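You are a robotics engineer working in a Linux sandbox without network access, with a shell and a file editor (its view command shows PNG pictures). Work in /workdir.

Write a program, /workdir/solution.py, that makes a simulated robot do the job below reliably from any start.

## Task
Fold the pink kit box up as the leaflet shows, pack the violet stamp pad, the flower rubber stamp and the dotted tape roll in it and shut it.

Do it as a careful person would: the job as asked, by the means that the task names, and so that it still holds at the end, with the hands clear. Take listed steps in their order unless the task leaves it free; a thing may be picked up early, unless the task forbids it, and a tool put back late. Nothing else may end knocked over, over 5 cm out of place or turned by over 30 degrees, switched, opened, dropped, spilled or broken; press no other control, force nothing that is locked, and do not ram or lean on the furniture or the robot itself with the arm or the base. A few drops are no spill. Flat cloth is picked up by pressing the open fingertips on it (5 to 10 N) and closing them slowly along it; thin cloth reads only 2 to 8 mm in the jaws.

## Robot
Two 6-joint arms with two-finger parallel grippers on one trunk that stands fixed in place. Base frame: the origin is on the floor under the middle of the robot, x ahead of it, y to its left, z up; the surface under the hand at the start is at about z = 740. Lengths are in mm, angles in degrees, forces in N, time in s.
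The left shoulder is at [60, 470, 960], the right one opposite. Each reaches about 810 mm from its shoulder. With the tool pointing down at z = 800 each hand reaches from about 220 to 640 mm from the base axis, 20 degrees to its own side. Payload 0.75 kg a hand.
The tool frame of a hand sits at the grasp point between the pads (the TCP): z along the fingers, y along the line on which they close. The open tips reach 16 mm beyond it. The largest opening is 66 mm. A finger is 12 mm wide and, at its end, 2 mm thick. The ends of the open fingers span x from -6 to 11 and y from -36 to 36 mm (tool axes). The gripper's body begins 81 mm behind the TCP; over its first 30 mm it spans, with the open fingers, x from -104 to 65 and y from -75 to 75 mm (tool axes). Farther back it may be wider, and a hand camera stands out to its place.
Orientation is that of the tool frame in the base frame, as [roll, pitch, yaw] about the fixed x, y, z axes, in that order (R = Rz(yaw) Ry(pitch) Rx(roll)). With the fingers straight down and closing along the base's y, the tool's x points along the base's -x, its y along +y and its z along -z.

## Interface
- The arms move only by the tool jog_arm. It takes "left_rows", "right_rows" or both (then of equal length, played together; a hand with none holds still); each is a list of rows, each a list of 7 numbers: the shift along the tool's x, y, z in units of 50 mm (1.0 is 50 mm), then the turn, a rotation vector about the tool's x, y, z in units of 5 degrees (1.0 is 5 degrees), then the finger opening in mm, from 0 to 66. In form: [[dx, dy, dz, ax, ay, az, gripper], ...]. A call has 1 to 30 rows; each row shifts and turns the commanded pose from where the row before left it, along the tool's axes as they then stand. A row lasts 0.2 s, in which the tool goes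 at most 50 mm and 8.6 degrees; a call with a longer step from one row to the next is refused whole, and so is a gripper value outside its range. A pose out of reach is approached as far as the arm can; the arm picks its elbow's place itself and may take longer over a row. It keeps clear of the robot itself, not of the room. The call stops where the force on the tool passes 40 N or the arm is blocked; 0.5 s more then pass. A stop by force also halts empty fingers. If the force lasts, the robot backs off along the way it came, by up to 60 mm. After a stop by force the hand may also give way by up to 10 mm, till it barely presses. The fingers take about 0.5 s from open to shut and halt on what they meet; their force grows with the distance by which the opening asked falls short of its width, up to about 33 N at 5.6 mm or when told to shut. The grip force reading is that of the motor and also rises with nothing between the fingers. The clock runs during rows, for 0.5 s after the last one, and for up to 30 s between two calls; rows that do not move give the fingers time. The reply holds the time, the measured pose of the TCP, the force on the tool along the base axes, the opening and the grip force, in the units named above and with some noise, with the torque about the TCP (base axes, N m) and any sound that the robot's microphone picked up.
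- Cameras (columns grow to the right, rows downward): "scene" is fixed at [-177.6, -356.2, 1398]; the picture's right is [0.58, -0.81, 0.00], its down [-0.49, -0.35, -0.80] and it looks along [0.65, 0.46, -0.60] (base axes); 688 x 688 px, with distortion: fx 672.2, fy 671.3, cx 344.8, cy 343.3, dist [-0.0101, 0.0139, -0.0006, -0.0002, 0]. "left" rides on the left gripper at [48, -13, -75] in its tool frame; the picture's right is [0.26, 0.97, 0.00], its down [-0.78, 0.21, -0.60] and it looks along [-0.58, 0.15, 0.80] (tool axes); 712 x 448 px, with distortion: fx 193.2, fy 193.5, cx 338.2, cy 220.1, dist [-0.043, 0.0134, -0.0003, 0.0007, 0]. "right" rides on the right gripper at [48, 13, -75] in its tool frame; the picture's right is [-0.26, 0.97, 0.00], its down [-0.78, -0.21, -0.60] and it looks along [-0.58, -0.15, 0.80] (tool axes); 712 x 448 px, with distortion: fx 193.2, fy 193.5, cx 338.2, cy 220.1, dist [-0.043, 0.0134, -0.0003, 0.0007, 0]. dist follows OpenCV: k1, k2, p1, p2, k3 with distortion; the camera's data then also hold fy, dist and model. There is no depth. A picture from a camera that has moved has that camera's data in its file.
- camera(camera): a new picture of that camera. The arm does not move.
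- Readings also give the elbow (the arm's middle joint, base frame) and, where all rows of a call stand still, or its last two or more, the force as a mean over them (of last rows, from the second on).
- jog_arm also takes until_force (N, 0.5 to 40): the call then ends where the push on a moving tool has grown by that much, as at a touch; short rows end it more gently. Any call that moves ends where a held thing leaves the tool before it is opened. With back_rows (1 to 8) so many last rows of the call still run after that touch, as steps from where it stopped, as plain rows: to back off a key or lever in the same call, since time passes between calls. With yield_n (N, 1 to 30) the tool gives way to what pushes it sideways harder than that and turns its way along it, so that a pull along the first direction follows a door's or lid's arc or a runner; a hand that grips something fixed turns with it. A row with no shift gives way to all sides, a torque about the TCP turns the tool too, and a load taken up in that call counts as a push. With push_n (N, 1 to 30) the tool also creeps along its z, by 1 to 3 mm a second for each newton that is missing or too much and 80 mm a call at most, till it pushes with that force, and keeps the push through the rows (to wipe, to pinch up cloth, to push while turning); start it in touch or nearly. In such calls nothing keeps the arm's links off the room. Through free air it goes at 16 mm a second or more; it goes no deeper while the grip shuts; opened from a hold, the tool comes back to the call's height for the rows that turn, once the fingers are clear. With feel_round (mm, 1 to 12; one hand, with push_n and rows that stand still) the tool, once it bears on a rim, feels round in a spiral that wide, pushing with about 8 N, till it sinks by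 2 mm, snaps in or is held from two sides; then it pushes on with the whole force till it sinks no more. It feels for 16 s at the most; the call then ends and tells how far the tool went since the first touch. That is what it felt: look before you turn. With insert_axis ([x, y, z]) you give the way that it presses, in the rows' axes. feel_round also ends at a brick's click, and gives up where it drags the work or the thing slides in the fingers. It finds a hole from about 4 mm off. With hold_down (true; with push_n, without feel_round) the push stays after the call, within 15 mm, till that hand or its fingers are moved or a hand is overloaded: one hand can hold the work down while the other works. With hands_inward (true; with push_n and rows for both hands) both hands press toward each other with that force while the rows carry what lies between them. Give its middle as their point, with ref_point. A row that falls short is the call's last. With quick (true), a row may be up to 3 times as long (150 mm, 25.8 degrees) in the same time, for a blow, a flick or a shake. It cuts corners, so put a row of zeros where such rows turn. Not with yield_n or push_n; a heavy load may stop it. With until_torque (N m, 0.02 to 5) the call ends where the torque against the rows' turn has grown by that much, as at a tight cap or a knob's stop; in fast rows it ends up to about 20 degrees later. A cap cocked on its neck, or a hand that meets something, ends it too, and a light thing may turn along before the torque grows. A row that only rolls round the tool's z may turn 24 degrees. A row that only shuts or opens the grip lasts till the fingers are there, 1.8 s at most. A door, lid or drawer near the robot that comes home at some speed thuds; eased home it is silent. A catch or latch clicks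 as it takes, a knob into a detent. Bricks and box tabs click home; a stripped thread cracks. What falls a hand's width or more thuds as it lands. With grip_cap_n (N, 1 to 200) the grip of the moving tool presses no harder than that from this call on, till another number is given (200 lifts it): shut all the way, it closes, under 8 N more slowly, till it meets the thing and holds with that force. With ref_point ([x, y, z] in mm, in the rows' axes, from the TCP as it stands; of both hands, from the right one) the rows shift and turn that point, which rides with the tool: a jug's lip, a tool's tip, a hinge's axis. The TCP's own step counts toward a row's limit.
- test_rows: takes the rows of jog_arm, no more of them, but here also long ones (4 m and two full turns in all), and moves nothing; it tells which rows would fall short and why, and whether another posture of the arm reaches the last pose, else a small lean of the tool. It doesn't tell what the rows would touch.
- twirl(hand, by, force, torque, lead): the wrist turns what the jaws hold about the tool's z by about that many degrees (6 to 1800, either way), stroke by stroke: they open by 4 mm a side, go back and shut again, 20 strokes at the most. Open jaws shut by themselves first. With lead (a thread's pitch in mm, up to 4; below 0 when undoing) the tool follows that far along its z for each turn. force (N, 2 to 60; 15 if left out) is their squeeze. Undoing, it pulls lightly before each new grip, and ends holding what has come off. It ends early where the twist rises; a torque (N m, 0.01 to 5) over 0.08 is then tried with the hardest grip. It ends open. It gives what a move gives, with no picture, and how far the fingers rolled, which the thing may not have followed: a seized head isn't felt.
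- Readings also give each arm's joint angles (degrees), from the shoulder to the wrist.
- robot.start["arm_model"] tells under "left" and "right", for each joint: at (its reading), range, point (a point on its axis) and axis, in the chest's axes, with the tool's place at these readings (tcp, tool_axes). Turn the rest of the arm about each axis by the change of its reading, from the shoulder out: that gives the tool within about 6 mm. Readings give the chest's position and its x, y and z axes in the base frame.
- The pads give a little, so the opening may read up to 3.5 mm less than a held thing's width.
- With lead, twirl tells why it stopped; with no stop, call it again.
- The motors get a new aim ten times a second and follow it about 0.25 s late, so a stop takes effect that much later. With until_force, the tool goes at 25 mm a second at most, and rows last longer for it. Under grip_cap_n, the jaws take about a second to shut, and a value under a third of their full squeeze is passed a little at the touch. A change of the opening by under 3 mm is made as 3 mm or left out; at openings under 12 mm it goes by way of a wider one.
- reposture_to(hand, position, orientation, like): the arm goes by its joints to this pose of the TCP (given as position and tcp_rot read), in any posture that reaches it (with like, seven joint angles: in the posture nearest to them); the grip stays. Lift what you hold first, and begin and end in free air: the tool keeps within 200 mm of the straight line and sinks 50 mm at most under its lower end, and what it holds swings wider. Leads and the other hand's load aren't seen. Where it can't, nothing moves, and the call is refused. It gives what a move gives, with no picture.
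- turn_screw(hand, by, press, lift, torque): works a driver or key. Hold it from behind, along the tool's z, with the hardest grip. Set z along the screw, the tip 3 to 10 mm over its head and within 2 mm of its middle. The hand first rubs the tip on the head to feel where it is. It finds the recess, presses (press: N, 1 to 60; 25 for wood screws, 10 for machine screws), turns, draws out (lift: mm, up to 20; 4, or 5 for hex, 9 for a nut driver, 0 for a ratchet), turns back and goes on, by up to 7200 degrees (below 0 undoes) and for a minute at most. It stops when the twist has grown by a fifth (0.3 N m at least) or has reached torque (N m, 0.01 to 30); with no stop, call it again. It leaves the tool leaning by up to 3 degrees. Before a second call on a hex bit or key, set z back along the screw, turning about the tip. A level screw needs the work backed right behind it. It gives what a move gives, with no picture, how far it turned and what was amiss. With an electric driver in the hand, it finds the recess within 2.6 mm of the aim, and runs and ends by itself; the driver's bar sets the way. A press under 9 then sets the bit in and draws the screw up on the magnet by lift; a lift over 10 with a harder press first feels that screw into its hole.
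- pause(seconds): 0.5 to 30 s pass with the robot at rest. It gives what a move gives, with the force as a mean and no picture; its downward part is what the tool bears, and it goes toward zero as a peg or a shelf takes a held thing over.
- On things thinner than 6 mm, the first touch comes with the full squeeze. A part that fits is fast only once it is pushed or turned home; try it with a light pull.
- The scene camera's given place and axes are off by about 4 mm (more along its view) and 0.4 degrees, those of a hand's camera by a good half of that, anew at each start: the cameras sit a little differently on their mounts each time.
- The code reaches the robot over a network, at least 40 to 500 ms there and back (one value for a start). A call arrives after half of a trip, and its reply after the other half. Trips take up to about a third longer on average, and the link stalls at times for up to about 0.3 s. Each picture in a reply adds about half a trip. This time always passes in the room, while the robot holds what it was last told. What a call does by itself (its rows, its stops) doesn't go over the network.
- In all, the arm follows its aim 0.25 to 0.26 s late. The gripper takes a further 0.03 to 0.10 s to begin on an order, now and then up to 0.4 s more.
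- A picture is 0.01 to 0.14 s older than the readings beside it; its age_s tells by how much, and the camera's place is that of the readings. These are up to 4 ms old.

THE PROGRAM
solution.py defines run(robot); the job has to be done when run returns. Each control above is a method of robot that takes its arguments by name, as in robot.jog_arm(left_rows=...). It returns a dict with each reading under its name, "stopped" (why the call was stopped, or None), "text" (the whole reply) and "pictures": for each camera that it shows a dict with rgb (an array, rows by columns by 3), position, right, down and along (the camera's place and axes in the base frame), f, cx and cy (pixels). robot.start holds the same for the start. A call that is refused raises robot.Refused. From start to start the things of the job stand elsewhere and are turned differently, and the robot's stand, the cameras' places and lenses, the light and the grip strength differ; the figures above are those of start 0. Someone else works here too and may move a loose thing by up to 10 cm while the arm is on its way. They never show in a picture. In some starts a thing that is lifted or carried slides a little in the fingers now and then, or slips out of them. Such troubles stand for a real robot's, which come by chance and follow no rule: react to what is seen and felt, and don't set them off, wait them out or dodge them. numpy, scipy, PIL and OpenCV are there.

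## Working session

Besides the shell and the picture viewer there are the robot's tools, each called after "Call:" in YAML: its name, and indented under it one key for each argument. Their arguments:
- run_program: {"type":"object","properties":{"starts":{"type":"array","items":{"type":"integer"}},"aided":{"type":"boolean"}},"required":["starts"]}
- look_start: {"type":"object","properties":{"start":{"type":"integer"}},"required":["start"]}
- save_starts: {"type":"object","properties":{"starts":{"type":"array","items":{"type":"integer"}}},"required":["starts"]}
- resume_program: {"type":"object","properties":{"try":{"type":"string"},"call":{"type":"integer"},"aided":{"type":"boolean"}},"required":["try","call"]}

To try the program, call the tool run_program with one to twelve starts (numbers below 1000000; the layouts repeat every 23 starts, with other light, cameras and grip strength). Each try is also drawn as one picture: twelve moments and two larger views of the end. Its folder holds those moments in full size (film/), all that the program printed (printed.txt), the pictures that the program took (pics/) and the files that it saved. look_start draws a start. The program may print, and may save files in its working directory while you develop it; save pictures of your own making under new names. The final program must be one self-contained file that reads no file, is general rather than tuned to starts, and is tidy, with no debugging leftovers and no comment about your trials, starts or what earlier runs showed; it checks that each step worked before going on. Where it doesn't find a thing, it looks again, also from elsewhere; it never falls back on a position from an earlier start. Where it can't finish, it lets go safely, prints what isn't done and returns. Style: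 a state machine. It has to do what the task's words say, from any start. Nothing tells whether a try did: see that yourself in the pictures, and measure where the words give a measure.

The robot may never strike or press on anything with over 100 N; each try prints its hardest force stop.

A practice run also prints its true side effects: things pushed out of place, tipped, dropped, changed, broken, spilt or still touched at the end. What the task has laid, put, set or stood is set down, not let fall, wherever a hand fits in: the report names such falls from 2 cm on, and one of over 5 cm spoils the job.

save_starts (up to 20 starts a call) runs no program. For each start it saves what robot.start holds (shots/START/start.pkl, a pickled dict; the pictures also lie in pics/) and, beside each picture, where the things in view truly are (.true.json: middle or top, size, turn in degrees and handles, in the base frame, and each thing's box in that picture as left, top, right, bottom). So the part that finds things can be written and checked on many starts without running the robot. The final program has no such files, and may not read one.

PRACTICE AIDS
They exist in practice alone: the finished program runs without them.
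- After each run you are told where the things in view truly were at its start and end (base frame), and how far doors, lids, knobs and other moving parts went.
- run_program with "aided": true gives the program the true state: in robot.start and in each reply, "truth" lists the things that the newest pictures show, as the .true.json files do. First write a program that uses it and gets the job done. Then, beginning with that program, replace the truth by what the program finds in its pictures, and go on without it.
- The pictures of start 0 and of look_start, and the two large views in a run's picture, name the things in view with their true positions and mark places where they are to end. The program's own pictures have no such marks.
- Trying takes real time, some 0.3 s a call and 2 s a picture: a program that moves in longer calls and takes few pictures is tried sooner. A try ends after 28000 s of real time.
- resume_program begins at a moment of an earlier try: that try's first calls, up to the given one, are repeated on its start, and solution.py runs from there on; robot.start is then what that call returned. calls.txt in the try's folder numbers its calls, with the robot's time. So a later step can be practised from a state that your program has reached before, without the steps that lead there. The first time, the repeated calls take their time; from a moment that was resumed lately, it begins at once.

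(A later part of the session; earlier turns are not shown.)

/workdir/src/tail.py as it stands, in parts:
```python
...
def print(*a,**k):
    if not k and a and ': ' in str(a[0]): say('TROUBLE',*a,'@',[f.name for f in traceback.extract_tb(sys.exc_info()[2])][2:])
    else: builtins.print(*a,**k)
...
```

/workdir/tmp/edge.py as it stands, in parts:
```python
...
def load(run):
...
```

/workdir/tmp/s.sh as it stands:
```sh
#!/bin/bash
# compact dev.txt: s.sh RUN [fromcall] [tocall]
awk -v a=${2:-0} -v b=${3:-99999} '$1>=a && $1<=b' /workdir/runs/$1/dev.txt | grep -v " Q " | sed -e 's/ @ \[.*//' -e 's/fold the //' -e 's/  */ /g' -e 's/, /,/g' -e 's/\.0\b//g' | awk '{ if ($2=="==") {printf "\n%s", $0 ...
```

```bash
cd /workdir; grep -n "def is_packed" -A25 src/5_move.py; grep -n "def pack" -A75 src/6_job.py; grep -n "SLOT" src/*.py
```

```text
122:def is_packed(rig, item):
123-    """Whether the item was set down in the box, clear of where the wings, the flap and the other items go."""
124-    corners = app(inv(rig.tracker.box()), item.footprint())
125-    x, y = corners[:, 0], corners[:, 1]
126-    in_slot = abs(x.mean() - item.slot[0]) < 7 and np.abs(x).max() < 82
127-    return item.set_down and in_slot and -54 < y.min() and y.max() < 62
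128-
129-
130-# ---------------------------------------------------------------- moving the blank
131-
132-MIDDLE = np.array([0, 58., 0])      # of the flat blank
133-# where the base lies for the work on each part, how far off it may be along x and y, and how much of the card on
134-# the robot's side of its middle has to have the table under it
135-STATIONS = {'right side': (390, 110, 12, 25, 40), 'left side': (404, 110, 10, 30, 88),
136-            'back ears': (395, 110, 20, 25, 50), 'front': (390, -70, 14, 28, 100), 'lid': (397, -82, 13, 30, 76)}
137-DRAG_SPOTS = [('lid', 0, 150), ('inner wall', 0, -150), ('base', 0, 0), ('lid', 0, 220), ('front wall', 0, -95),
138-              *[(panel, x * way, y) for way in (-1, 1)
139-                for panel, x, y in (('lid', 70, 150), ('lid', 70, 220), ('front wall', 70, -95))],
140-              ('right side', 118, 0), ('left side', -118, 0)]
141-
142-
143-def station(rig, part):
144-    """The box's pose for the work on a part: square to the robot, and far enough on the table not to tip."""
145-    x, y, _, _, borne = STATIONS[part]
146-    return flat_pose(max(x, rig.table.edge + borne + 7), y, 0, TABLE + HALF)
147-
140:def pack(rig):
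141-    """Puts the items in the box, side by side, and sees that each lies in its place."""
142-    for _ in range(8):
143-        view = inspect(rig, 'right', [(0, -10)], 0, 250)
144-        due = [item for item in rig.items if not (sight_item(rig, item, view, 2000) and is_packed(rig, item))]
145-        if not due:
146-            return
147-        inside_box = [item for item in due if item.place is not None and floor_under(rig, item.place)]
148-        item, box = (inside_box or due)[0], rig.tracker.box()
149-        find_items(rig, [item])
150-        if not is_packed(rig, item):
151-            yaws = (90, 270) if item.size[0] > 50 or item.size[1] < 30 else (0, 180)
152-            move_item(rig, item, app(box, [*item.slot, 0]), [yaw_of(box) + yaw for yaw in yaws], 68)
153-    raise Trouble('the items do not lie in their places')
154-
155-
156-def lid_slope(rig):
157-    """Measures by how many degrees the lid stands open; when it is nearly shut, also from low at its sides."""
158-    inspect(rig, 'right', [(0, 40), (-110, 0)], 1, 300, {'lid': (0, 90), 'back wall': (30, 90)})
159-    if rig.angle('back wall') + rig.angle('lid') > 164:
160-        rig.tracker.expect('back wall', SHUT['back wall'], 1)
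161-        inspect(rig, 'right', [(-160, 0), (150, 0)], 0, 180, {'lid': (72, 96)})
162-    return 180 - rig.angle('back wall') - rig.angle('lid')
163-
164-
165-def shut(rig):
166-    """Brings the lid over with its wings inside the side walls, tucks the flap in and presses the lid home."""
167-    for _ in range(3):
168-        slope = lid_slope(rig)
169-        if slope < 4.5:
170-            return
171-        if slope > 16:
172-            steady(rig, 'right')
173-            back, lid = get_behind_lid(rig, 'left')
174-            push_lid(rig, 'left', (back, lid), (90, min(lid + 4, 49)), (90, 51))
175-            tuck(rig, 'right')
176-            push_lid(rig, 'left', (90, 77), (90, 90))
177-            rig.tracker.expect_all(SHUT, 2)
178-            press_lid(rig, 'left')
179-        else:
180-            rig.tracker.expect_all(SHUT, 2)
181-            hold(rig, 'right', [('lid', x, 228) for x in (0, -30)], [(rig.aim('left'), 66)], force=8)
182-            press_lid(rig, 'right')
183-    raise Trouble('the lid does not stay shut')
184-
185-
186-def let_go(rig):
187-    """Takes the load off both hands, frees the fingers and draws the hands back, the one that holds the box last."""
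188-    for hand in sorted(HANDS, key=lambda hand: hand == rig.holder):
189-        for _ in range(3):
190-            try:
191-                T = rig.now(hand)
192-                if T[2, 3] < above_all(rig, hand, T)[2, 3]:
193-                    rig.go(hand, T)
194-                    if rig.opening(hand) > rig.arms[hand].grip + 1:
195-                        rig.jaws(hand, 24 if rig.opening(hand) < 5 else 66)
196-                    rig.go(hand, up(T @ pose(p=[0, 0, -20]), 10), step=8)
197-                park(rig, hand)
198-                break
199-            except Trouble:
200-                continue
201-
202-
203-# state: what it does, with what; each leads to the next
204-STATES = {
205-    'survey': (survey,),
206-    'place the blank': (bring_to, 'right side'),
207-    'fold the right side': (fold_panel, 'right side'),
208-    'fold the left side': (fold_panel, 'left side'),
209-    'fold the right back ear': (fold_ear, 'right back ear', 88),
210-    'fold the left back ear': (fold_ear, 'left back ear', 88),
211-    'fold the right front ear': (fold_ear, 'right front ear', 77),
212-    'fold the left front ear': (fold_ear, 'left front ear', 88),
213-    'fold the front': (fold_front,),
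214-    'fold the left wing': (fold_panel, 'left wing'),
215-    'fold the right wing': (fold_panel, 'right wing'),
```

```bash
cd /workdir; cat src/5_move.py; cat src/6_job.py
```

```text
# ---------------------------------------------------------------- moving the items

CARRY_GRIP = 14


def search_region(rig):
    return (distance_to(~rig.table.top) > 24) & (PLAN[..., 0] < 700) & (PLAN[..., 1] < 380)


def sight_item(rig, item, view, reach):
    """Looks for the item within so many mm of where it was, and tells whether it is there."""
    region = search_region(rig)
    if item.place is not None:
        region = region & (norm(PLAN - item.place[:2], axis=-1) < reach)
    shaded = [app(T, RIMS[name]) for name, T in rig.tracker.poses().items()
              if T[2, 2] < .94 and ('lid' in lineage(name) or rig.angle('back wall') < 20)]
    share, place, size = item.find(view, rig.tracker.camera(view), rig.table, region, shaded)
    if share < .45 and place is not None:
        region = region & (norm(PLAN - place[:2], axis=-1) > 70)
        second = item.find(view, rig.tracker.camera(view), rig.table, region, shaded)
        share, place, size = second if second[0] > share + .1 else (share, place, size)
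    if share > .3:
        item.place, item.size = place, size
    return share > .3


def find_items(rig, items):
    """Looks over the table, from one place after another, until each of the items has been seen."""
    spots = [item.place[:2] for item in items if item.place is not None][:1]
    spots += [(470, -220), (340, -220), (560, -200), rig.tracker.box()[:2, 3], (320, 60), (520, 60), (420, 250)]
    for x, y in spots:
        view = look_down(rig, 'right' if y < 100 else 'left', np.array([x, y, TABLE]), [0, 1, 0], 300)
        items = [item for item in items if not sight_item(rig, item, view, 2000)]
        if not items:
            return
    raise Trouble(f'the {items[0].name} is not to be found')


def to_neighbours(rig, item):
    """A plan of the distance to the other items."""
    return distance_to(on_plan([other.footprint() for other in rig.items
                                if other is not item and other.place is not None]))


def plan_carry(rig, item, goal, yaws, height):
    """The hand, grasp and path that take the item to the goal (a place) at one of the yaws."""
    poses, room, (length, width, _) = rig.tracker.poses(), to_neighbours(rig, item), item.size
    turns = range(0, 360, 30 if item.is_round and length == width else 90 if length == width else 180)
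    opening = min(width + 18, 66)

    def carry(hand, twist, tilt, yaw):
        start = item.pose() @ pose(Rz(rad(twist)))
        R = Ry(rad(tilt)) @ fingers_down([0, 1])
        tip = lowest_tip(R, opening)
        grasp = at(R, [(R @ (tip - [2.5, 0, TIP - 7]))[0], 0, 3 + floor_under(rig, item.place)], tip)
        end = flat_pose(goal[0], goal[1], yaw, TABLE + floor_under(rig, goal) - floor_under(rig, item.place))
        return [T @ grasp for T in (start, up(start, height), up(end, height), end)]

    def rating(hand, *option):
        pick, lifted, over, put = carry(hand, *option)
        tips = [app(T, [(x, y * (w / 2 + 6), 0) for x in (-7, 12) for y in (-1, 1)])
                for T, w in ((pick, opening), (put, width + 10))]
        mark = min(plan_value(room, np.concatenate(tips)[:, :2]).min() / 10 - .4, 1.06)
        swung = deg(norm(turn_of(pick[:3, :3].T @ put[:3, :3])))
        way = [between(lifted, over, t) for t in (0, .25, .5, .75, 1)]
        path = [(T, opening, poses) for T in (pick, *way)] + [(put, width + 10, poses)]
        return min(mark, rate(rig, hand, path, fingers_clear=True)) if swung < 130 else -9
    hand, *option = choose(product(HANDS, turns, (0, -15, 15, -30, 30), yaws), rating,
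                           lambda hand, twist, tilt, yaw: abs(tilt) / 100 + .15 * (hand == 'left'),
                           'carry the ' + item.name)
    return hand, opening, carry(hand, *option)


def floor_under(rig, place):
    return 2 * HALF * bool(plan_value(np.float32(on_plan(outlines(rig.tracker.poses()))), [place[:2]])[0] > .5)


def move_item(rig, item, goal, yaws, height):
    """Picks the item up, carries it the given height over the table and sets it down at the goal."""
    hand, opening, (pick, lifted, over, put) = plan_carry(rig, item, goal, yaws, height)
    for _ in range(4):
        looked_with, place = hand, item.place
        travel(rig, hand, pick @ pose(p=[-25, 0, -70]), 66)
        if not sight_item(rig, item, rig.snap(hand), 130):
            raise Trouble(f'the {item.name} is not where it was')
        hand, opening, (pick, lifted, over, put) = plan_carry(rig, item, goal, yaws, height)
        if hand == looked_with and norm(item.place[:2] - place[:2]) < 20:
            break
    else:
        raise Trouble(f'the {item.name} is not seen clearly')
    if deg(norm(turn_of(rig.aim(hand)[:3, :3].T @ pick[:3, :3]))) > 40:
        travel(rig, hand, up(pick, 60), 66)
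    rig.go(hand, up(pick, item.size[2] + 8), grip=opening, free=True)
    rig.go(hand, pick, step=6)
    if rig.miss(hand)[2] > 6:
        raise Trouble(f'a finger came down on the {item.name}')
    rig.jaws(hand, 0, rows=7, cap=CARRY_GRIP)
    item.set_down = False

    def holds():
        return -7 < rig.opening(hand) - item.size[1] < 4

    def release(T):
        rig.go(hand, up(T, -1.5), step=4)
        rig.jaws(hand, item.size[1] + 11)
        rig.go(hand, up(T, 10), up(T, 60))
    try:
        for T, step in (lifted, 10), (over, 18), (up(put, 14), 10):
            if not holds():
                raise Trouble(f'the {item.name} is not in the fingers')
            rig.go(hand, T, step=step, free=T is over)
        rig.settle(hand, 1)
    except Trouble:
        if holds():
            rig.go(hand, up(rig.aim(hand), lifted[2, 3] - rig.aim(hand)[2, 3]), lifted, up(pick, 14))
            release(pick)
        raise
    item.place, item.set_down = np.array([*goal[:2], yaw_of(put @ inv(pick) @ item.pose())]), holds()
    release(put)


def is_packed(rig, item):
    """Whether the item was set down in the box, clear of where the wings, the flap and the other items go."""
    corners = app(inv(rig.tracker.box()), item.footprint())
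    x, y = corners[:, 0], corners[:, 1]
    in_slot = abs(x.mean() - item.slot[0]) < 7 and np.abs(x).max() < 82
    return item.set_down and in_slot and -54 < y.min() and y.max() < 62


# ---------------------------------------------------------------- moving the blank

MIDDLE = np.array([0, 58., 0])      # of the flat blank
# where the base lies for the work on each part, how far off it may be along x and y, and how much of the card on
# the robot's side of its middle has to have the table under it
STATIONS = {'right side': (390, 110, 12, 25, 40), 'left side': (404, 110, 10, 30, 88),
            'back ears': (395, 110, 20, 25, 50), 'front': (390, -70, 14, 28, 100), 'lid': (397, -82, 13, 30, 76)}
DRAG_SPOTS = [('lid', 0, 150), ('inner wall', 0, -150), ('base', 0, 0), ('lid', 0, 220), ('front wall', 0, -95),
              *[(panel, x * way, y) for way in (-1, 1)
                for panel, x, y in (('lid', 70, 150), ('lid', 70, 220), ('front wall', 70, -95))],
              ('right side', 118, 0), ('left side', -118, 0)]


def station(rig, part):
    """The box's pose for the work on a part: square to the robot, and far enough on the table not to tip."""
    x, y, _, _, borne = STATIONS[part]
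    return flat_pose(max(x, rig.table.edge + borne + 7), y, 0, TABLE + HALF)


def slid(A, B, t):
    """The pose part of the way from A to B, turning about the blank's middle."""
    return at(between(A, B, t)[:3, :3], app(A, MIDDLE) * (1 - t) + app(B, MIDDLE) * t, MIDDLE)


def trail(rig, poses):
    """The cells of the plan that the card passes over on its way through the poses."""
    shapes = outlines(panel_poses(np.eye(4), rig.tracker.angles()))
    way = [slid(A, B, t) for A, B in zip(poses, poses[1:]) for t in np.linspace(0, 1, 5)]
    return on_plan([app(T, points) for T in way for points in shapes])


def route(rig, goal):
    """The poses by which the box goes to the goal; a long turn is made in stages, where there is room."""
    box = rig.tracker.box()
    yaw = yaw_of(box)
    if abs(yaw) < 48:
        return [box, goal]
    others = rig.table.taken | ~rig.table.top & (PLAN[..., 0] > rig.table.edge + 100)
    others = distance_to(others & (to_neighbours(rig, None) > 25)) < 12

    def staged(x, y, whole):
        yaws = np.linspace(whole, 0, int(abs(whole) / 40) + 2)[:-1]
        return [box, *[at(Rz(rad(a)), [x, y, box[2, 3]], MIDDLE) for a in yaws], goal]
    options = product(np.arange(rig.table.edge + 70, 470, 25), range(-60, 181, 40), (yaw, yaw - 360 * np.sign(yaw)))
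    way = staged(*min(options, key=lambda o: (trail(rig, staged(*o)) & others).sum() + abs(o[2]) / 10
                      + abs(o[0] - 400) / 4 + norm(app(box, MIDDLE)[:2] - o[:2]) / 10))
    return way if norm(way[1][:3, 3] - box[:3, 3]) > 30 else [box] + way[2:]


def clear_the_way(rig, poses):
    """Sets aside the items that the card or the hands would meet from here until the front wall is up."""
    front = station(rig, 'front')
    busy = trail(rig, poses + [station(rig, 'left side')][:int(rig.angle('left side') < 45)])
    if rig.angle('front wall') < 20:
        lane = [(-95, 100), (-95, -190), (-30, -200), (-30, -330), (30, -330), (30, -200), (95, -190), (95, 100)]
        busy |= on_plan([app(front, np.c_[lane, np.zeros(8)])])
    room = distance_to(busy)
    for _ in range(6):
        due = [item for item in rig.items if plan_value(room, item.footprint()[:, :2]).min() < 14]
        if not due:
            return
        item = due[0]
        blocked = (rig.table.taken & (to_neighbours(rig, None) > 25)) | ~rig.table.top
        spare = np.min([room - 18, to_neighbours(rig, item) - 28, distance_to(blocked) - 16], 0) - item.radius()
        score = np.minimum(spare, 8) * 25 - norm(PLAN - [front[0, 3] + 130, -310], axis=-1)
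        score -= 5 * np.maximum(norm(PLAN - shoulder('right')[:2], axis=-1) - 580, 0)
        goal = PLAN[np.unravel_index(score.argmax(), score.shape)]
        rig.table.taken &= distance_to(on_plan([item.footprint()])) > 25
        move_item(rig, item, goal, range(0, 360, 45), 45 if rig.angle('left side') < 10 else 70)
        find_items(rig, [item])
    raise Trouble('there is no room for the items')


def drag(rig, goal):
    """Slides the box to the goal with a fingertip of each hand pressed on it."""
    box, tip, force = rig.tracker.box(), np.array([11, 0, TIP]), 8
    spots = [(x, y, HALF) for panel, x, y in DRAG_SPOTS if all(abs(rig.angle(n)) < 6 for n in lineage(panel))]

    def fingertip(hand, place):
        tilt = np.clip((norm((place - shoulder(hand))[:2]) - 480) / 5.5, 8, 42)
        return pointing(bearing(hand, place), tilt), place, tip

    def rating(*pair):
        ends = np.array([app(T, pair) for T in (box, slid(box, goal, .5), goal)])
        marks = [rate(rig, hand, [(at(*fingertip(hand, p)), 8, None) for p in ends[:, i]])
                 for i, hand in enumerate(HANDS)]
        return min(*marks, (ends[:, 0, 1] - ends[:, 1, 1]).min() / 60 - 2, (ends[..., 0].min() - rig.table.edge) / 30)
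    pair = choose(product(spots, spots), rating,
                  lambda a, b: (spots.index(a) + spots.index(b)) / 100, 'slide the box')
    for hand, spot in zip(HANDS, pair):
        travel(rig, hand, up(at(*fingertip(hand, app(rig.tracker.box(), spot))), 30), 8)
        rig.see(hand, 2)
        touch(rig, hand, *fingertip(hand, app(rig.tracker.box(), spot)), force)
    box = rig.tracker.box()
    tracks, rows = {}, int(norm(app(goal, pair) - app(box, pair), axis=1).max() / 8) + 3
    for hand in HANDS:
        spot = app(inv(box) @ rig.aim(hand), tip)
        way = [app(slid(box, goal, t), spot) for t in np.linspace(0, 1, rows)]
        tracks[hand] = [(rig.joints(hand, at(*fingertip(hand, b))), 8, force * (DOWN + .35 * unit(b - a)))
                        for a, b in zip(way, way[1:])]
    rig.play(tracks)
    rig.tracker.place(goal)
    rig.tracker.loosen(6)
    for hand in HANDS:
        unhold(rig, hand)


def bring_to(rig, part):
    """Brings the box to the station for a part, unless it is near enough."""
    goal, (*slack, borne) = station(rig, part), STATIONS[part][2:]
    for attempt in range(20):
        box = rig.tracker.box()
        off = goal[:3, 3] - box[:3, 3]
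        if (np.abs(off[:2]) < slack).all() and abs(yaw_of(box)) < 5 and box[0, 3] - borne > rig.table.edge:
            return
        way = route(rig, goal)
        if not attempt and rig.angle('front wall') < 20:
            find_items(rig, rig.items)
            clear_the_way(rig, way)
        if len(way) == 2:           # the card slips a little under the fingertips, so go past the goal
            way[1] = flat_pose(*(goal[:2, 3] + .13 * off[:2]), -.1 * yaw_of(box), box[2, 3])
        drag(rig, way[1])
        park(rig, 'right')
        inspect(rig, 'left', [MIDDLE[:2]], 1, 330)
    raise Trouble('the box does not come to its place')


# ---------------------------------------------------------------- the states of the job

# For each panel that is pried and swept: its station, the spots that it is seen from, how it is pried (inset,
# place along the crease, side) and swept (place, lean, tilt, side), the angles that it is taken to at first and
# at most, its least and wanted set, and where the box is held.
FOLDS = {
    'right side': dict(station='right side', seen=([(0, 0), (125, 0)], 0), pry=(11, 45, 1), sweep=(45, 5, 10, -1),
                       tops=(135, 141), sets=(77, 81), held=[('base', x, y) for x in (-30, 0) for y in (-50, -25)]),
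    'left side': dict(station='left side', seen=([(0, 0), (-125, 0)], 0), pry=(11, -45, -1), sweep=(-45, 10, 0, -1),
                      tops=(134, 141), sets=(77, 81), held=[('base', x, y) for x in (30, 0) for y in (-50, -25)]),
    'left wing': dict(station='lid', seen=([(0, 195), (-115, 195)], 0), pry=(18, -215, 1), sweep=(-215, 10, 0, -1),
                      tops=(149, 170), sets=(87, 91), held=[('lid', x, y) for x in (0, 30, 60) for y in (140, 165)]),
    'right wing': dict(station='lid', seen=([(0, 195), (115, 195)], 0), pry=(18, 218, 1), sweep=(215, 10, 20, 1),
                       tops=(149, 170), sets=(87, 91), held=[('lid', x, y) for x in (-40, 0) for y in (140, 165)]),
    'flap': dict(station='lid', seen=([(0, 165), (0, 280)], 1), pry=(18, 0, 1), sweep=(-40, 20, 0, 1),
                 tops=(120, 150), sets=(66, 73), held=[('lid', x, y) for x in (-40, 0, 30) for y in (140, 165)]),
}
CALIBRATION = [((340, 110, 940), 50, 0, 0), ((400, 30, 880), 60, 25, 50),
               ((330, 60, 870), 80, 20, -50), ((420, 100, 860), 30, 10, 0)]


def balance(rig, view):
    """Sets a camera's white balance so that the card has its known colour."""
    card = view.paint(rig.tracker.camera(view), outlines(rig.tracker.poses())) * (view.card > .5)
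    pixels = view.rgb[card > 0]
    colour = np.median(pixels[pixels[:, 1] <= max(np.percentile(pixels[:, 1], 20), 225)], axis=0)
    rig.gains[view.hand] = rig.gains[view.hand] * CARD_COLOUR * colour.sum() / colour


def survey(rig):
    """Finds the blank, learns the arms' errors from it, and maps the table."""
    park(rig, *HANDS)
    views = []
    for hand, way in ('left', 1), ('right', -1):
        view = find_box(rig, hand, fingers=True)
        balance(rig, view)
        for (x, y, z), toward, tilt, roll in CALIBRATION:
            middle = np.clip(app(rig.tracker.box(), MIDDLE)[1] - 90, 0, 70)
            travel(rig, hand, pose(pointing(-toward * way, tilt, roll * way), [x, y * way + middle, z]), 66)
            if not rig.tracker.update(rig.snap(hand), fingers=True):
                find_box(rig, hand, fingers=True)
        for x, y in (300, 170), (500, 170), (430, 340):
            views.append(look_down(rig, hand, np.array([x, y * way, TABLE]), [0, 1, 0], 320))
            rig.tracker.update(views[-1])
        park(rig, hand)
    inspect(rig, 'left', [MIDDLE[:2]], 1, 330)
    rig.table = Table(rig.tracker, views)


def fold_panel(rig, name):
    """Folds a side wall, a wing or the flap until it stays at its angle."""
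    way, top = FOLDS[name], None
    (first, most), (least, wanted) = way['tops'], way['sets']
    for attempt in range(8):
        inspect(rig, 'left', *way['seen'], 220, {name: (0, 105)})
        angle = rig.angle(name)
        if angle >= least or top == most and angle > least - 7:
            return
        bring_to(rig, way['station'])
        if angle < (20 if top else 9):
            pry(rig, 'left', attempt, name, *way['pry'])
            top = None
        else:
            top = min(top + (wanted - angle) / KEEPS, most) if top and angle > 60 else first
            sweep(rig, 'left', name, *way['sweep'], top, way['held'])
    raise Trouble(f'the {name} does not stay up')


def fold_ear(rig, name, wanted):
    """Turns an ear inward until it stays at about the wanted angle."""
    hand, side, part, panel = ('left', -1, 'back ears', 'front wall') if 'back' in name else (
        'right', 1, 'front', 'back wall')
    for _ in range(3):
        inspect(rig, hand, [(0, -40 * side)], 0, 240, {name: (0, 90), PANELS[name][0]: (60, 96)})
        if rig.angle(name) > wanted - 12:
            return
        bring_to(rig, part)
        twist_ear(rig, hand, name, side, wanted / KEEPS, [(panel, x, 105 * side) for x in (0, -40, 40)])
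    raise Trouble(f'the {name} does not stay in')


def fold_front(rig):
    """Raises the front wall and rolls the wall top and inner wall over the ears until the tabs click."""
    seen = [(0, -50), (0, -150)], 1, 240
    for attempt in range(10):
        if rig.angle('front wall') > 20:
            inspect(rig, 'right', *seen, {'front wall': (0, 90), 'inner wall': (0, 100)})
        if rig.angle('front wall') > 80:
            rig.tracker.expect_all(LOCKED, 1)
            inspect(rig, 'right', *seen)
            click_tabs(rig, 'right')
            if rig.clicks:
                return park(rig, 'right')
            continue
        flat = rig.angle('front wall') <= 20
        if flat:
            rig.tracker.expect('inner wall', 0, .01)
            inspect(rig, 'right', *seen, {'wall top': (0, 30)})
        bring_to(rig, 'front')
        if flat and rig.angle('wall top') < 7:
            pry(rig, 'right', attempt, 'wall top', 7, 0, -1, top=35)
        else:
            roll_front(rig, 'right', ROLL if flat else reroll(*map(rig.angle, lineage('inner wall'))))
            lock_front(rig, 'right')
    raise Trouble('the tabs do not click')


def inspect_lid(rig, hand, lid=(-6, 6)):
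    return inspect(rig, hand, [(0, 70)], 1, 330, {'back wall': (0, 90), 'lid': lid})


def raise_back(rig):
    """Stands the back wall up, with the lid on it, and holds it there until it has taken its set."""
    inspect_lid(rig, 'left')
    if rig.angle('back wall') > 33:
        return
    bring_to(rig, 'lid')
    F = rig.tracker.crease('back wall')
    hold(rig, 'right', [('base', x, y) for y in (0, -20) for x in (0, 30, -30)], lid_path(F, (15, 0), (90, 8))[::3],
         panel_poses(rig.tracker.box(), {**rig.tracker.angles(), 'back wall': 90}))
    for _ in range(3):
        if rig.angle('back wall') + .7 * rig.angle('lid') < 9:
            lift_lid(rig, 'left')
            inspect(rig, 'left', [(0, 190)], 0, 260, {'back wall': (0, 30)})
    if rig.angle('back wall') < 7:
        raise Trouble('the lid does not stay off the table')
    push_lid(rig, 'left', get_behind_lid(rig, 'left'), (90, 8))
    rig.tracker.expect('back wall', 45, 6)
    rig.wait(30)
    push_lid(rig, 'left', (90, 8), (35, 0))
    rig.go('left', pose(p=F[:3, 0] * 35) @ rig.aim('left'))
    park(rig, 'left')
    unhold(rig, 'right')
    park(rig, 'right')
    inspect_lid(rig, 'left')
    if rig.angle('back wall') < 28:
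        raise Trouble('the back wall has not come up')


def pack(rig):
    """Puts the items in the box, side by side, and sees that each lies in its place."""
    for _ in range(8):
        view = inspect(rig, 'right', [(0, -10)], 0, 250)
        due = [item for item in rig.items if not (sight_item(rig, item, view, 2000) and is_packed(rig, item))]
        if not due:
            return
        inside_box = [item for item in due if item.place is not None and floor_under(rig, item.place)]
        item, box = (inside_box or due)[0], rig.tracker.box()
        find_items(rig, [item])
        if not is_packed(rig, item):
            yaws = (90, 270) if item.size[0] > 50 or item.size[1] < 30 else (0, 180)
            move_item(rig, item, app(box, [*item.slot, 0]), [yaw_of(box) + yaw for yaw in yaws], 68)
    raise Trouble('the items do not lie in their places')


def lid_slope(rig):
    """Measures by how many degrees the lid stands open; when it is nearly shut, also from low at its sides."""
    inspect(rig, 'right', [(0, 40), (-110, 0)], 1, 300, {'lid': (0, 90), 'back wall': (30, 90)})
    if rig.angle('back wall') + rig.angle('lid') > 164:
        rig.tracker.expect('back wall', SHUT['back wall'], 1)
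        inspect(rig, 'right', [(-160, 0), (150, 0)], 0, 180, {'lid': (72, 96)})
    return 180 - rig.angle('back wall') - rig.angle('lid')


def shut(rig):
    """Brings the lid over with its wings inside the side walls, tucks the flap in and presses the lid home."""
    for _ in range(3):
        slope = lid_slope(rig)
        if slope < 4.5:
            return
        if slope > 16:
            steady(rig, 'right')
            back, lid = get_behind_lid(rig, 'left')
            push_lid(rig, 'left', (back, lid), (90, min(lid + 4, 49)), (90, 51))
            tuck(rig, 'right')
            push_lid(rig, 'left', (90, 77), (90, 90))
            rig.tracker.expect_all(SHUT, 2)
            press_lid(rig, 'left')
        else:
            rig.tracker.expect_all(SHUT, 2)
            hold(rig, 'right', [('lid', x, 228) for x in (0, -30)], [(rig.aim('left'), 66)], force=8)
            press_lid(rig, 'right')
    raise Trouble('the lid does not stay shut')


def let_go(rig):
    """Takes the load off both hands, frees the fingers and draws the hands back, the one that holds the box last."""
    for hand in sorted(HANDS, key=lambda hand: hand == rig.holder):
        for _ in range(3):
            try:
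                T = rig.now(hand)
                if T[2, 3] < above_all(rig, hand, T)[2, 3]:
                    rig.go(hand, T)
                    if rig.opening(hand) > rig.arms[hand].grip + 1:
                        rig.jaws(hand, 24 if rig.opening(hand) < 5 else 66)
                    rig.go(hand, up(T @ pose(p=[0, 0, -20]), 10), step=8)
                park(rig, hand)
                break
            except Trouble:
                continue


# state: what it does, with what; each leads to the next
STATES = {
    'survey': (survey,),
    'place the blank': (bring_to, 'right side'),
    'fold the right side': (fold_panel, 'right side'),
    'fold the left side': (fold_panel, 'left side'),
    'fold the right back ear': (fold_ear, 'right back ear', 88),
    'fold the left back ear': (fold_ear, 'left back ear', 88),
    'fold the right front ear': (fold_ear, 'right front ear', 77),
    'fold the left front ear': (fold_ear, 'left front ear', 88),
    'fold the front': (fold_front,),
    'fold the left wing': (fold_panel, 'left wing'),
    'fold the right wing': (fold_panel, 'right wing'),
    'fold the flap': (fold_panel, 'flap'),
    'raise the back wall': (raise_back,),
    'pack the items': (pack,),
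    'shut the lid': (shut,),
}
TRIES = 7


def work(rig, state):
    """Runs the state machine from the given state on."""
    names, troubles = list(STATES) + ['done'], Counter()
    while state != 'done':
        action, *arguments = STATES[state]
        before = rig.tracker.x.copy(), rig.tracker.P.copy()
        try:
            action(rig, *arguments)
            state = names[names.index(state) + 1]
        except (Trouble, rig.robot.Refused) as trouble:
            print(f'{state}: {trouble}')
            let_go(rig)
            rig.tracker.restore_arms(*before)       # pictures of a step that went wrong may have misled
            troubles[state] += 1
            if troubles[state] == TRIES:
                print('Not done:', ', '.join(names[names.index(state):-1]))
                return
    let_go(rig)
    print('The box is folded, packed and shut.')


def run(robot):
    work(Rig(robot), 'survey')
```

```bash
cd /workdir; grep -n "slot" src/*.py; grep -n "class Item" -A95 src/2_vision.py; ls runs | tail -30
```

```text
src/2_vision.py:420:    def __init__(self, name, size, is_colour, slot, is_round=False):
src/2_vision.py:421:        self.name, self.is_colour, self.slot = name, is_colour, slot
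src/4_fold.py:228:    a light grip so that its tabs find their slots."""
src/5_move.py:126:    in_slot = abs(x.mean() - item.slot[0]) < 7 and np.abs(x).max() < 82
src/5_move.py:127:    return item.set_down and in_slot and -54 < y.min() and y.max() < 62
src/6_job.py:152:            move_item(rig, item, app(box, [*item.slot, 0]), [yaw_of(box) + yaw for yaw in yaws], 68)
417:class Item:
418-    """A thing to pack: its size as it lies, its place and turn, and its place in the box."""
419-
420-    def __init__(self, name, size, is_colour, slot, is_round=False):
421-        self.name, self.is_colour, self.slot = name, is_colour, slot
422-        self.flat_size = self.size = size
423-        self.is_round, self.place, self.set_down = is_round, None, False
424-
425-    def pose(self):
426-        return flat_pose(*self.place, TABLE)
427-
428-    def corners(self, place=None, size=None):
429-        length, width, height = size or self.size
430-        if self.is_round and length == width:
431-            rim = [(length / 2 * np.cos(a), width / 2 * np.sin(a)) for a in np.arange(16) * np.pi / 8]
432-        else:
433-            rim = [(x * length / 2, y * width / 2) for x, y in ((1, 1), (-1, 1), (-1, -1), (1, -1))]
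434-        T = flat_pose(*(self.place if place is None else place), TABLE)
435-        return app(T, [(x, y, z) for z in (0, height) for x, y in rim])
436-
437-    def footprint(self):
438-        corners = self.corners()
439-        return corners[:len(corners) // 2]
440-
441-    def radius(self):
442-        return norm(self.footprint()[0, :2] - self.place[:2])
443-
444-    def find(self, view, camera, table, region, screens):
445-        """Looks for the item in a region of the plan, but not on the screens (outlines). Gives how well it
446-        was seen, its place and its size."""
447-        own = self.is_colour(view) & (view.paint(camera, screens) == 0)
448-        others = (is_violet(view) | is_yellow(view) | is_wood(view)) & ~own
449-        ground = (view.card > .5) & ~own | table.is_bare(view.red, view.warm)
450-        votes = np.float32(own) - ground - (others if self.is_colour is is_wood else 0)
451-        blob = cv2.blur(view.from_above(camera, np.float32(own) - .5 * others, TABLE + 15), (11, 11)) * region
452-        blob *= cv2.blur(view.from_above(camera, ground, TABLE + 15), (27, 27)) > .3
453-        if blob.max() < .15:
454-            return 0, None, None
455-
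456-        def cover(place, size, layer=votes):
457-            hull = cv2.convexHull(np.float32(project(view.lens, camera, self.corners(place, size))))
458-            mask = cv2.fillConvexPoly(np.zeros(own.shape, np.uint8), np.int32(np.round(hull * 16)), 1, shift=4)
459-            return total_under(layer, mask)
460-        length, width, height = self.flat_size
461-        xy, fits = PLAN[np.unravel_index(blob.argmax(), blob.shape)], []
462-        for size, weight in (self.flat_size, 1), ((length, height, width), .85):
463-            turns = not (self.is_round and size == self.flat_size)
464-            for yaw in (0, 45, 90, 135) if turns else (0,):
465-                place, score = climb(lambda p: cover(p, size), [*xy, yaw], [6, 6, 16 * turns], 5)
466-                fits.append((score * weight, tuple(place), size))
467-        _, place, size = max(fits)
468-        if plan_value(np.float32(region), [place[:2]])[0] < .5:
469-            return 0, None, None
470-        pixels = project(view.lens, camera, self.corners(place, size))
471-        whole = (pixels > 0).all() and (pixels < own.shape[::-1]).all()
472-        share = cover(place, size) / (cover(place, size, np.ones_like(votes)) + 1)
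473-        return share * (1 if whole else .5), np.array(place), size
474-
475-
476-def kit_items():
477-    return [Item('stamp pad', (70, 46, 17), is_violet, (0, 3)),
478-            Item('rubber stamp', (42, 42, 19), is_wood, (-54, 3)),
479-            Item('tape roll', (45, 45, 18), is_yellow, (53, 3), is_round=True)]
480-
481-
060_start52
060_start53
060_start57
060_start59
060_start61
063_start61
064_start47
064_start62
064_start63
064_start64
064_start65
064_start66
064_start67
064_start68
064_start69
064_start70
064_start71
064_start72
065_start1004
065_start1007
065_start1011
065_start61
065_start68
065_start73
065_start74
065_start76
065_start78
065_start84
065_start87
065_start91
```

```bash
cd /workdir; W=400 tmp/s.sh 065_start73 | grep -n -i -E "pack|item|tape|pad|stamp" | tail -40; cat src/tail.py
```

```text
3:41 == place the blank 91 |56 moved stamp pad None [ 556. -380.] |72 moved rubber stamp None [ 572. -200.] | [395,111,2] (393,117,3)
15:710 == pack the items 1695 | [391,-98,-2] (388,-94,-2) |724 STOP stopped in row 7 (right hand): the held thing left the tool; the comma |725 TROUBLE pack the items: the stamp pad is not in the fingers
16:729 == pack the items 1737 | [391,-99,-2] (388,-94,-2) |748 moved stamp pad None [392. -96.] | [391,-99,-2] (388,-94,-2) |768 moved rubber stamp None [338. -94.] | [391,-99,-2] (388,-94,-2) |789 moved tape roll None [445. -98.] | [391,-100,-2] (388,-94,-2) |793 item? tape roll 0.37 [ 452. -102. 0.] 18 ([447,-96,752],160,0) |797 item? tape roll 0.35 [ 449. -103. 0.] 18 ([447,-96,752],160,0) | [391,
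17:830 == pack the items 1973 | [391,-100,-2] (388,-94,-2) |833 item? tape roll 0.37 [ 452. -102. 0.] 18 ([447,-96,752],160,0) |837 item? tape roll 0.34 [ 450. -102. 0.] 18 ([447,-96,752],160,0) | [391,-99,-2] (388,-94,-2) |841 item? tape roll 0.37 [ 452. -102. 0.] 18 ([447,-96,752],160,0) |845 item? tape roll 0.35 [ 449. -102. 0.] 18 ([447,-96,752],160,0) | [391,-100,-2] (388,-94,-2) |849 item? tape
18:894 == pack the items 2153 | [391,-99,-2] (388,-94,-2) |897 item? tape roll 0.38 [ 451. -101. 0.] 18 ([447,-96,752],160,0) |901 item? tape roll 0.34 [ 449. -102. 0.] 18 ([447,-96,752],160,0) | [391,-99,-2] (388,-94,-2) |905 item? tape roll 0.36 [ 452. -102. 0.] 18 ([447,-96,752],160,0) |909 item? tape roll 0.34 [ 449. -103. 0.] 18 ([447,-96,752],160,0) | [391,-99,-2] (388,-94,-2) |913 item? tape r
19:958 == pack the items 2333 | [391,-99,-2] (388,-94,-2) |961 item? tape roll 0.38 [ 452. -102. 0.] 18 ([447,-96,752],160,0) |965 item? tape roll 0.34 [ 449. -102. 0.] 18 ([447,-96,752],160,0) | [391,-99,-2] (388,-94,-2) |969 item? tape roll 0.37 [ 451. -102. 0.] 18 ([447,-96,752],160,0) |973 item? tape roll 0.33 [ 450. -102. 0.] 18 ([447,-96,752],160,0) | [391,-99,-2] (388,-94,-2) |977 item? tape r
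20:1022 == pack the items 2513 | [391,-99,-2] (388,-94,-2) |1025 item? tape roll 0.38 [ 452. -102. 0.] 18 ([447,-96,752],160,0) |1029 item? tape roll 0.34 [ 450. -102. 0.] 18 ([447,-96,752],160,0) | [391,-99,-2] (388,-94,-2) |1033 item? tape roll 0.37 [ 452. -102. 0.] 18 ([447,-96,752],160,0) |1037 item? tape roll 0.35 [ 449. -102. 0.] 18 ([447,-96,752],160,0) | [391,-99,-2] (388,-94,-2) |1041 item? 
21:1086 == pack the items 2694 | [391,-99,-2] (388,-94,-2) |1089 item? tape roll 0.37 [ 452. -102. 0.] 18 ([447,-96,752],160,0) |1093 item? tape roll 0.34 [ 449. -102. 0.] 18 ([447,-96,752],160,0) | [391,-100,-2] (388,-94,-2) |1097 item? tape roll 0.38 [ 452. -102. 0.] 18 ([447,-96,752],160,0) |1101 item? tape roll 0.35 [ 449. -102. 0.] 18 ([447,-96,752],160,0) | [391,-99,-2] (388,-94,-2) |1105 item?


# ======== DEV ONLY
import pickle, time, traceback, builtins, functools
LOG=[]; OUT=open('dev.txt','w'); G={'calls':0,'truth':{},'depth':0,'t':0}
def say(*a): print(G['calls'],*a,file=OUT,flush=True)
def short(n): return ''.join(w[0] for w in n.split())
def tname(n): return n.replace('pink kit box ','').replace('lid wing','wing').replace('lid flap','flap')
class Spy:
    def __init__(s,robot): s.robot=robot; s.start=robot.start; s.Refused=robot.Refused
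    def __getattr__(s,name):
        def call(**kw):
            if G['calls']>MAXC: raise SystemExit
            r=getattr(s.robot,name)(**kw); G['calls']+=1; G['t']=r.get('time',G['t'])
            if name=='camera':
                G['truth']={tname(t['name']):t for t in r.get('truth',[])}
                cv2.imwrite(f'c{G["calls"]:04d}.jpg',r['pictures'][kw['camera']]['rgb'][...,::-1],[1,97,cv2.IMWRITE_JPEG_SAMPLING_FACTOR,cv2.IMWRITE_JPEG_SAMPLING_FACTOR_444])
            else:
                if r['stopped']: say('STOP',r['stopped'][:70])
                for l in r['text'].splitlines():
                    if l.startswith('heard'): say(l[:60])
                LOG.append(dict(call=G['calls'],r={k:v for k,v in r.items() if k not in('pictures','truth')}))
            return r
        return call
def wrap_fn(owner,name,after):
    f=getattr(owner,name) if owner else globals()[name]
    @functools.wraps(f)
    def g(*a,**k):
        out=f(*a,**k); after(out,*a,**k); return out
    setattr(owner,name,g) if owner else globals().__setitem__(name,g)
def overlay(tr,v,name):
    im=np.uint8(255*np.clip(v.rgb[...,::-1]/255,0,1)**.8)
    for P in outlines(tr.poses()): cv2.polylines(im,[np.int32(project(v.lens,tr.camera(v),P)*16)],True,(255,80,0),1,cv2.LINE_AA,4)
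    cv2.imwrite(name,im)
_update=Tracker.update
def update(tr,v,fingers=False):
    e=dict(call=G['calls'],hand=v.hand,lens={k:x for k,x in v.lens.items() if k!='rgb'},r=G['rig'].reading,gains=G['rig'].gains[v.hand],x=tr.x.copy(),P=tr.P.copy(),truth=G['truth'])
    e['r']={k:x for k,x in e['r'].items() if k not in('pictures','truth')}
    ok=_update(tr,v,fingers); LOG.append(e); overlay(tr,v,f'v{G["calls"]:04d}.jpg')
    if v.fit<.7: say('fit',v.hand,round(v.fit,2))
    return ok
Tracker.update=update
def tru(n): return G['truth'].get(n,{}).get('now')
def after_inspect(v,rig,hand,spot,axis,d,hinges=None):
    b=rig.tracker.box(); t=G['truth'].get('pink kit box')
    say(' insp',[int(x) for x in (*b[:2,3],yaw_of(b))],'' if hinges or not t else (*t['centre'][:2],t['yaw']),*[f'{short(n)} {rig.angle(n):.0f}/{tru(n)}' for n in hinges or {}])
wrap_fn(None,'inspect',after_inspect)
wrap_fn(None,'pry',lambda ok,rig,*a,**k:say(' pry'))
wrap_fn(None,'sweep',lambda _,rig,hand,name,*a:say(' sweep',round(a[4])))
wrap_fn(None,'move_item',lambda h,rig,item,goal,*a:say(' moved',item.name,h,np.round(goal[:2])))
FULL={'stamp pad':'violet stamp pad','rubber stamp':'flower rubber stamp','tape roll':'dotted tape roll'}
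def after_find(out,item,view,*a):
    t=G['truth'].get(FULL[item.name]); LOG.append(dict(call=G['calls'],item=item.name,out=out,camera=a[0],lens={k:x for k,x in view.lens.items() if k!='rgb'},gains=G['rig'].gains[view.hand],truth=t))
    if out[0]>.1 and (not t or out[0]<.4 or out[2]!=item.flat_size or norm(out[1][:2]-t['centre'][:2])>14): say(' item?',item.name,round(out[0],2),np.round(out[1]),out[2][2],t and (t['centre'],t['yaw'],t['tilt']))
wrap_fn(Item,'find',after_find)
_choose=choose
def choose(options,rating,cost,purpose):
    o=_choose(options,rating,cost,purpose); m=rating(*o)
    if m<.3: say(' tight',purpose,np.array(o).tolist(),round(m,2))
    return o
def print(*a,**k):
    if not k and a and ': ' in str(a[0]): say('TROUBLE',*a,'@',[f.name for f in traceback.extract_tb(sys.exc_info()[2])][2:])
    else: builtins.print(*a,**k)
import sys
def probe(rig,tag,cams=('right',)):
    t={}
    for c in cams: rig.robot.camera(camera=c); t.update(G['truth'])
    r=rig.reading
    say(' P',tag,*[f"{short(n)}={e['now']:.0f}" for n,e in sorted(t.items()) if 'now' in e and any(k in n for k in PROBE[1:])],*[f"{h[0]}:F{np.round(r[h+'_ft_force']).astype(int).tolist()}m{np.round(rig.miss(h)).astype(int).tolist()}g{r[h+'_gripper_width']:.0f}" for h in PROBEH])
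_follow=Rig.follow
def follow(rig,hand,path,**o):
    if PROBE and any(f.name in PROBE[0].split('+') for f in traceback.extract_stack()[-3:-1]) and len(path)>2:
        for i in range(0,len(path),CHUNK): _follow(rig,hand,path[i:i+CHUNK],**o); probe(rig,i+CHUNK,PROBEC)
    else: _follow(rig,hand,path,**o)
Rig.follow=follow
_play=Rig.play
def play(rig,tracks,*a,**o):
    _play(rig,tracks,*a,**o); st=[f.name for f in traceback.extract_stack()]
    for fns,keys in PLAYP:
        hit=[n for n in st if n in fns.split('+')]
        if hit and not {'travel','park','inspect','touch','settle'}&set(st) and ('push_lid' not in hit or 'shut' in st):
            rig.robot.camera(camera='scene'); t=G['truth']; r=rig.reading; b=t.get('pink kit box')
            say(' Q',hit[-1],*[f"{short(n)}={e['now']:.0f}" for n,e in sorted(t.items()) if 'now' in e and any(k in n for k in keys.split(','))],b and np.round(b['centre'][:2]).astype(int).tolist(),*[f"{h[0]}:F{np.round(r[h+'_ft_force']).astype(int).tolist()}m{np.round(rig.miss(h)).astype(int).tolist()}" for h in tracks]); break
Rig.play=play
PLAYP=[]; MAXC=1700
CHUNK=4; PROBEH=('right',); PROBEC=('scene','right')
def staged(name,f):
    def g(rig,*a):
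        if name==UNTIL: raise KeyboardInterrupt
        robot,rig.robot=rig.robot,None; rig.reading={k:x for k,x in rig.reading.items() if k not in('pictures','truth')}
        pickle.dump(dict(rig.__dict__,state=name,arms={h:x.__dict__ for h,x in rig.arms.items()},tracker=rig.tracker.__dict__,table=rig.table and rig.table.__dict__,items=[(i.place,i.size) for i in rig.items]),open(f'm{G["calls"]}.pkl','wb')); rig.robot=robot
        say('==',name,round(G['t'])); f(rig,*a)
    return g
for _n,(_f,*_a) in STATES.items(): STATES[_n]=(staged(_n,_f),*_a)
def run(robot):
    rig=G['rig']=Rig(Spy(robot)); state='survey'
    if RESUME:
        ds=[(pickle.load(open(f'/workdir/runs/{r}/m{c}.pkl','rb')),int(c)) for r,c in RESUME]
        d,G['calls']=min(ds,key=lambda e:abs(e[0]['reading']['time']-robot.start['time'])); state=d.pop('state'); d.pop('robot')
        for h,x in d.pop('arms').items(): rig.arms[h].__dict__.update(x)
        rig.tracker.__dict__.update(d.pop('tracker')); t=d.pop('table')
        if t: rig.table=Table.__new__(Table); rig.table.__dict__.update(t)
        for i,(p,s) in zip(rig.items,d.pop('items')): i.place,i.size=p,s
        rig.__dict__.update(d); say('resumed')
    try: work(rig,state)
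    except KeyboardInterrupt: staged(UNTIL+' ',lambda r:None)(rig); d=pickle.load(open(f'm{G["calls"]}.pkl','rb')); d['state']=UNTIL; pickle.dump(d,open(f'm{G["calls"]}.pkl','wb'))
    except SystemExit: say('ABORT')
    except Exception: say(traceback.format_exc()[-600:]); raise
    finally: pickle.dump(LOG,open('log.pkl','wb'))
```

```bash
cd /workdir; cat > tmp/slots.py <<'E'
import pickle,glob,sys,numpy as np
for d in sorted(sum([glob.glob(f'runs/{p}_*') for p in sys.argv[1:]],[])):
    try: L=pickle.load(open(d+'/log.pkl','rb'))
    except Exception as e: print(d,'no log'); continue
    out={}
    for e in L:
        t=e.get('truth')
        if 'hand' in e and t and 'pink kit box' in t:
            b=t['pink kit box']; a=np.radians(b['yaw']); R=np.array([[np.cos(a),np.sin(a)],[-np.sin(a),np.cos(a)]])
            for n in 'flower rubber stamp','violet stamp pad','dotted tape roll':
                if n in t:
                    p=R@(np.array(t[n]['centre'][:2])-b['centre'][:2])
                    if abs(p[0])<90 and abs(p[1])<70: out[n]=(np.round(p).astype(int).tolist(),round((t[n]['yaw']-b['yaw']+45)%90-45))
    print(d[5:],[out.get(n) for n in ('flower rubber stamp','violet stamp pad','dotted tape roll')])
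E
python3 tmp/slots.py 060 064 065
```

```text
060_start43 [([-54, 0], 0), ([0, 3], 1), ([55, 3], 11)]
060_start46 [([-50, -1], 0), ([1, 5], 0), ([57, 1], -16)]
060_start47 [None, None, None]
060_start48 [([-49, 1], 0), ([0, 4], 0), ([57, 4], -7)]
060_start49 [([-53, 2], 0), ([-2, 1], 0), ([54, 2], 44)]
060_start50 [([-52, 1], 0), ([-1, 7], 0), ([55, 4], -18)]
060_start51 [([-53, 0], 0), ([0, 4], 1), ([52, 0], -3)]
060_start52 [([-48, 1], 0), ([-2, 0], 0), ([55, 3], 9)]
060_start53 [([-49, 3], 0), ([-5, 15], 0), ([57, 1], -7)]
060_start57 [([-56, 2], 0), ([-5, 4], -6), ([45, -2], -21)]
060_start59 [([-54, 0], 0), ([-1, -6], 0), ([56, 2], 16)]
060_start61 [None, None, None]
064_start47 [([-46, 2], 0), ([-1, 6], 1), ([54, 6], -10)]
064_start62 [([-49, 1], 0), ([-2, 2], 0), ([55, 4], -18)]
064_start63 [([-52, -2], 1), ([0, 0], 0), ([53, -1], 2)]
064_start64 [([-51, 3], 1), ([2, 4], 1), ([53, 0], 42)]
064_start65 [([-49, 6], 0), ([-1, 4], 0), ([54, 3], 30)]
064_start66 [([-51, 1], 1), ([-4, 3], 0), ([54, 2], 11)]
064_start67 [([-54, -1], -1), ([-1, 1], -1), ([50, 2], 24)]
064_start68 [None, None, None]
064_start69 [([-50, -1], -1), ([-1, 6], 0), ([56, 0], -16)]
064_start70 [([-48, 3], 0), ([0, 2], -1), ([55, 2], -41)]
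064_start71 [([-51, 1], 1), ([0, 0], 1), ([57, 2], -5)]
064_start72 [([-50, 4], 0), ([1, 5], 1), ([49, 2], 41)]
065_start1004 [([-53, 1], 1), ([0, 4], 0), ([54, 3], 16)]
065_start1007 [([-52, -3], 0), ([0, -3], -1), ([58, 1], -17)]
065_start1011 [([-54, -3], 1), ([3, -1], 0), ([49, -1], -15)]
065_start61 [([-54, 0], 1), ([-1, 5], 1), ([52, 4], 16)]
065_start68 [([-53, 0], 0), ([0, 4], 0), ([58, 3], -45)]
065_start73 [([-51, 0], -1), ([4, 0], -1), ([59, 0], -18)]
065_start74 [([-55, -3], 0), ([-1, 2], 0), ([54, 0], -32)]
065_start76 [([-54, -1], 0), ([-2, -3], 0), ([49, -1], 25)]
065_start78 [([-53, -1], 1), ([1, 4], 1), ([54, 2], 8)]
065_start84 [([-52, -1], 0), ([1, 3], 0), ([53, 1], -15)]
065_start87 [([-53, 1], 0), ([-1, -1], 0), ([53, 1], -34)]
065_start91 [([-53, -4], 0), ([3, 5], 1), ([57, 0], -16)]
```

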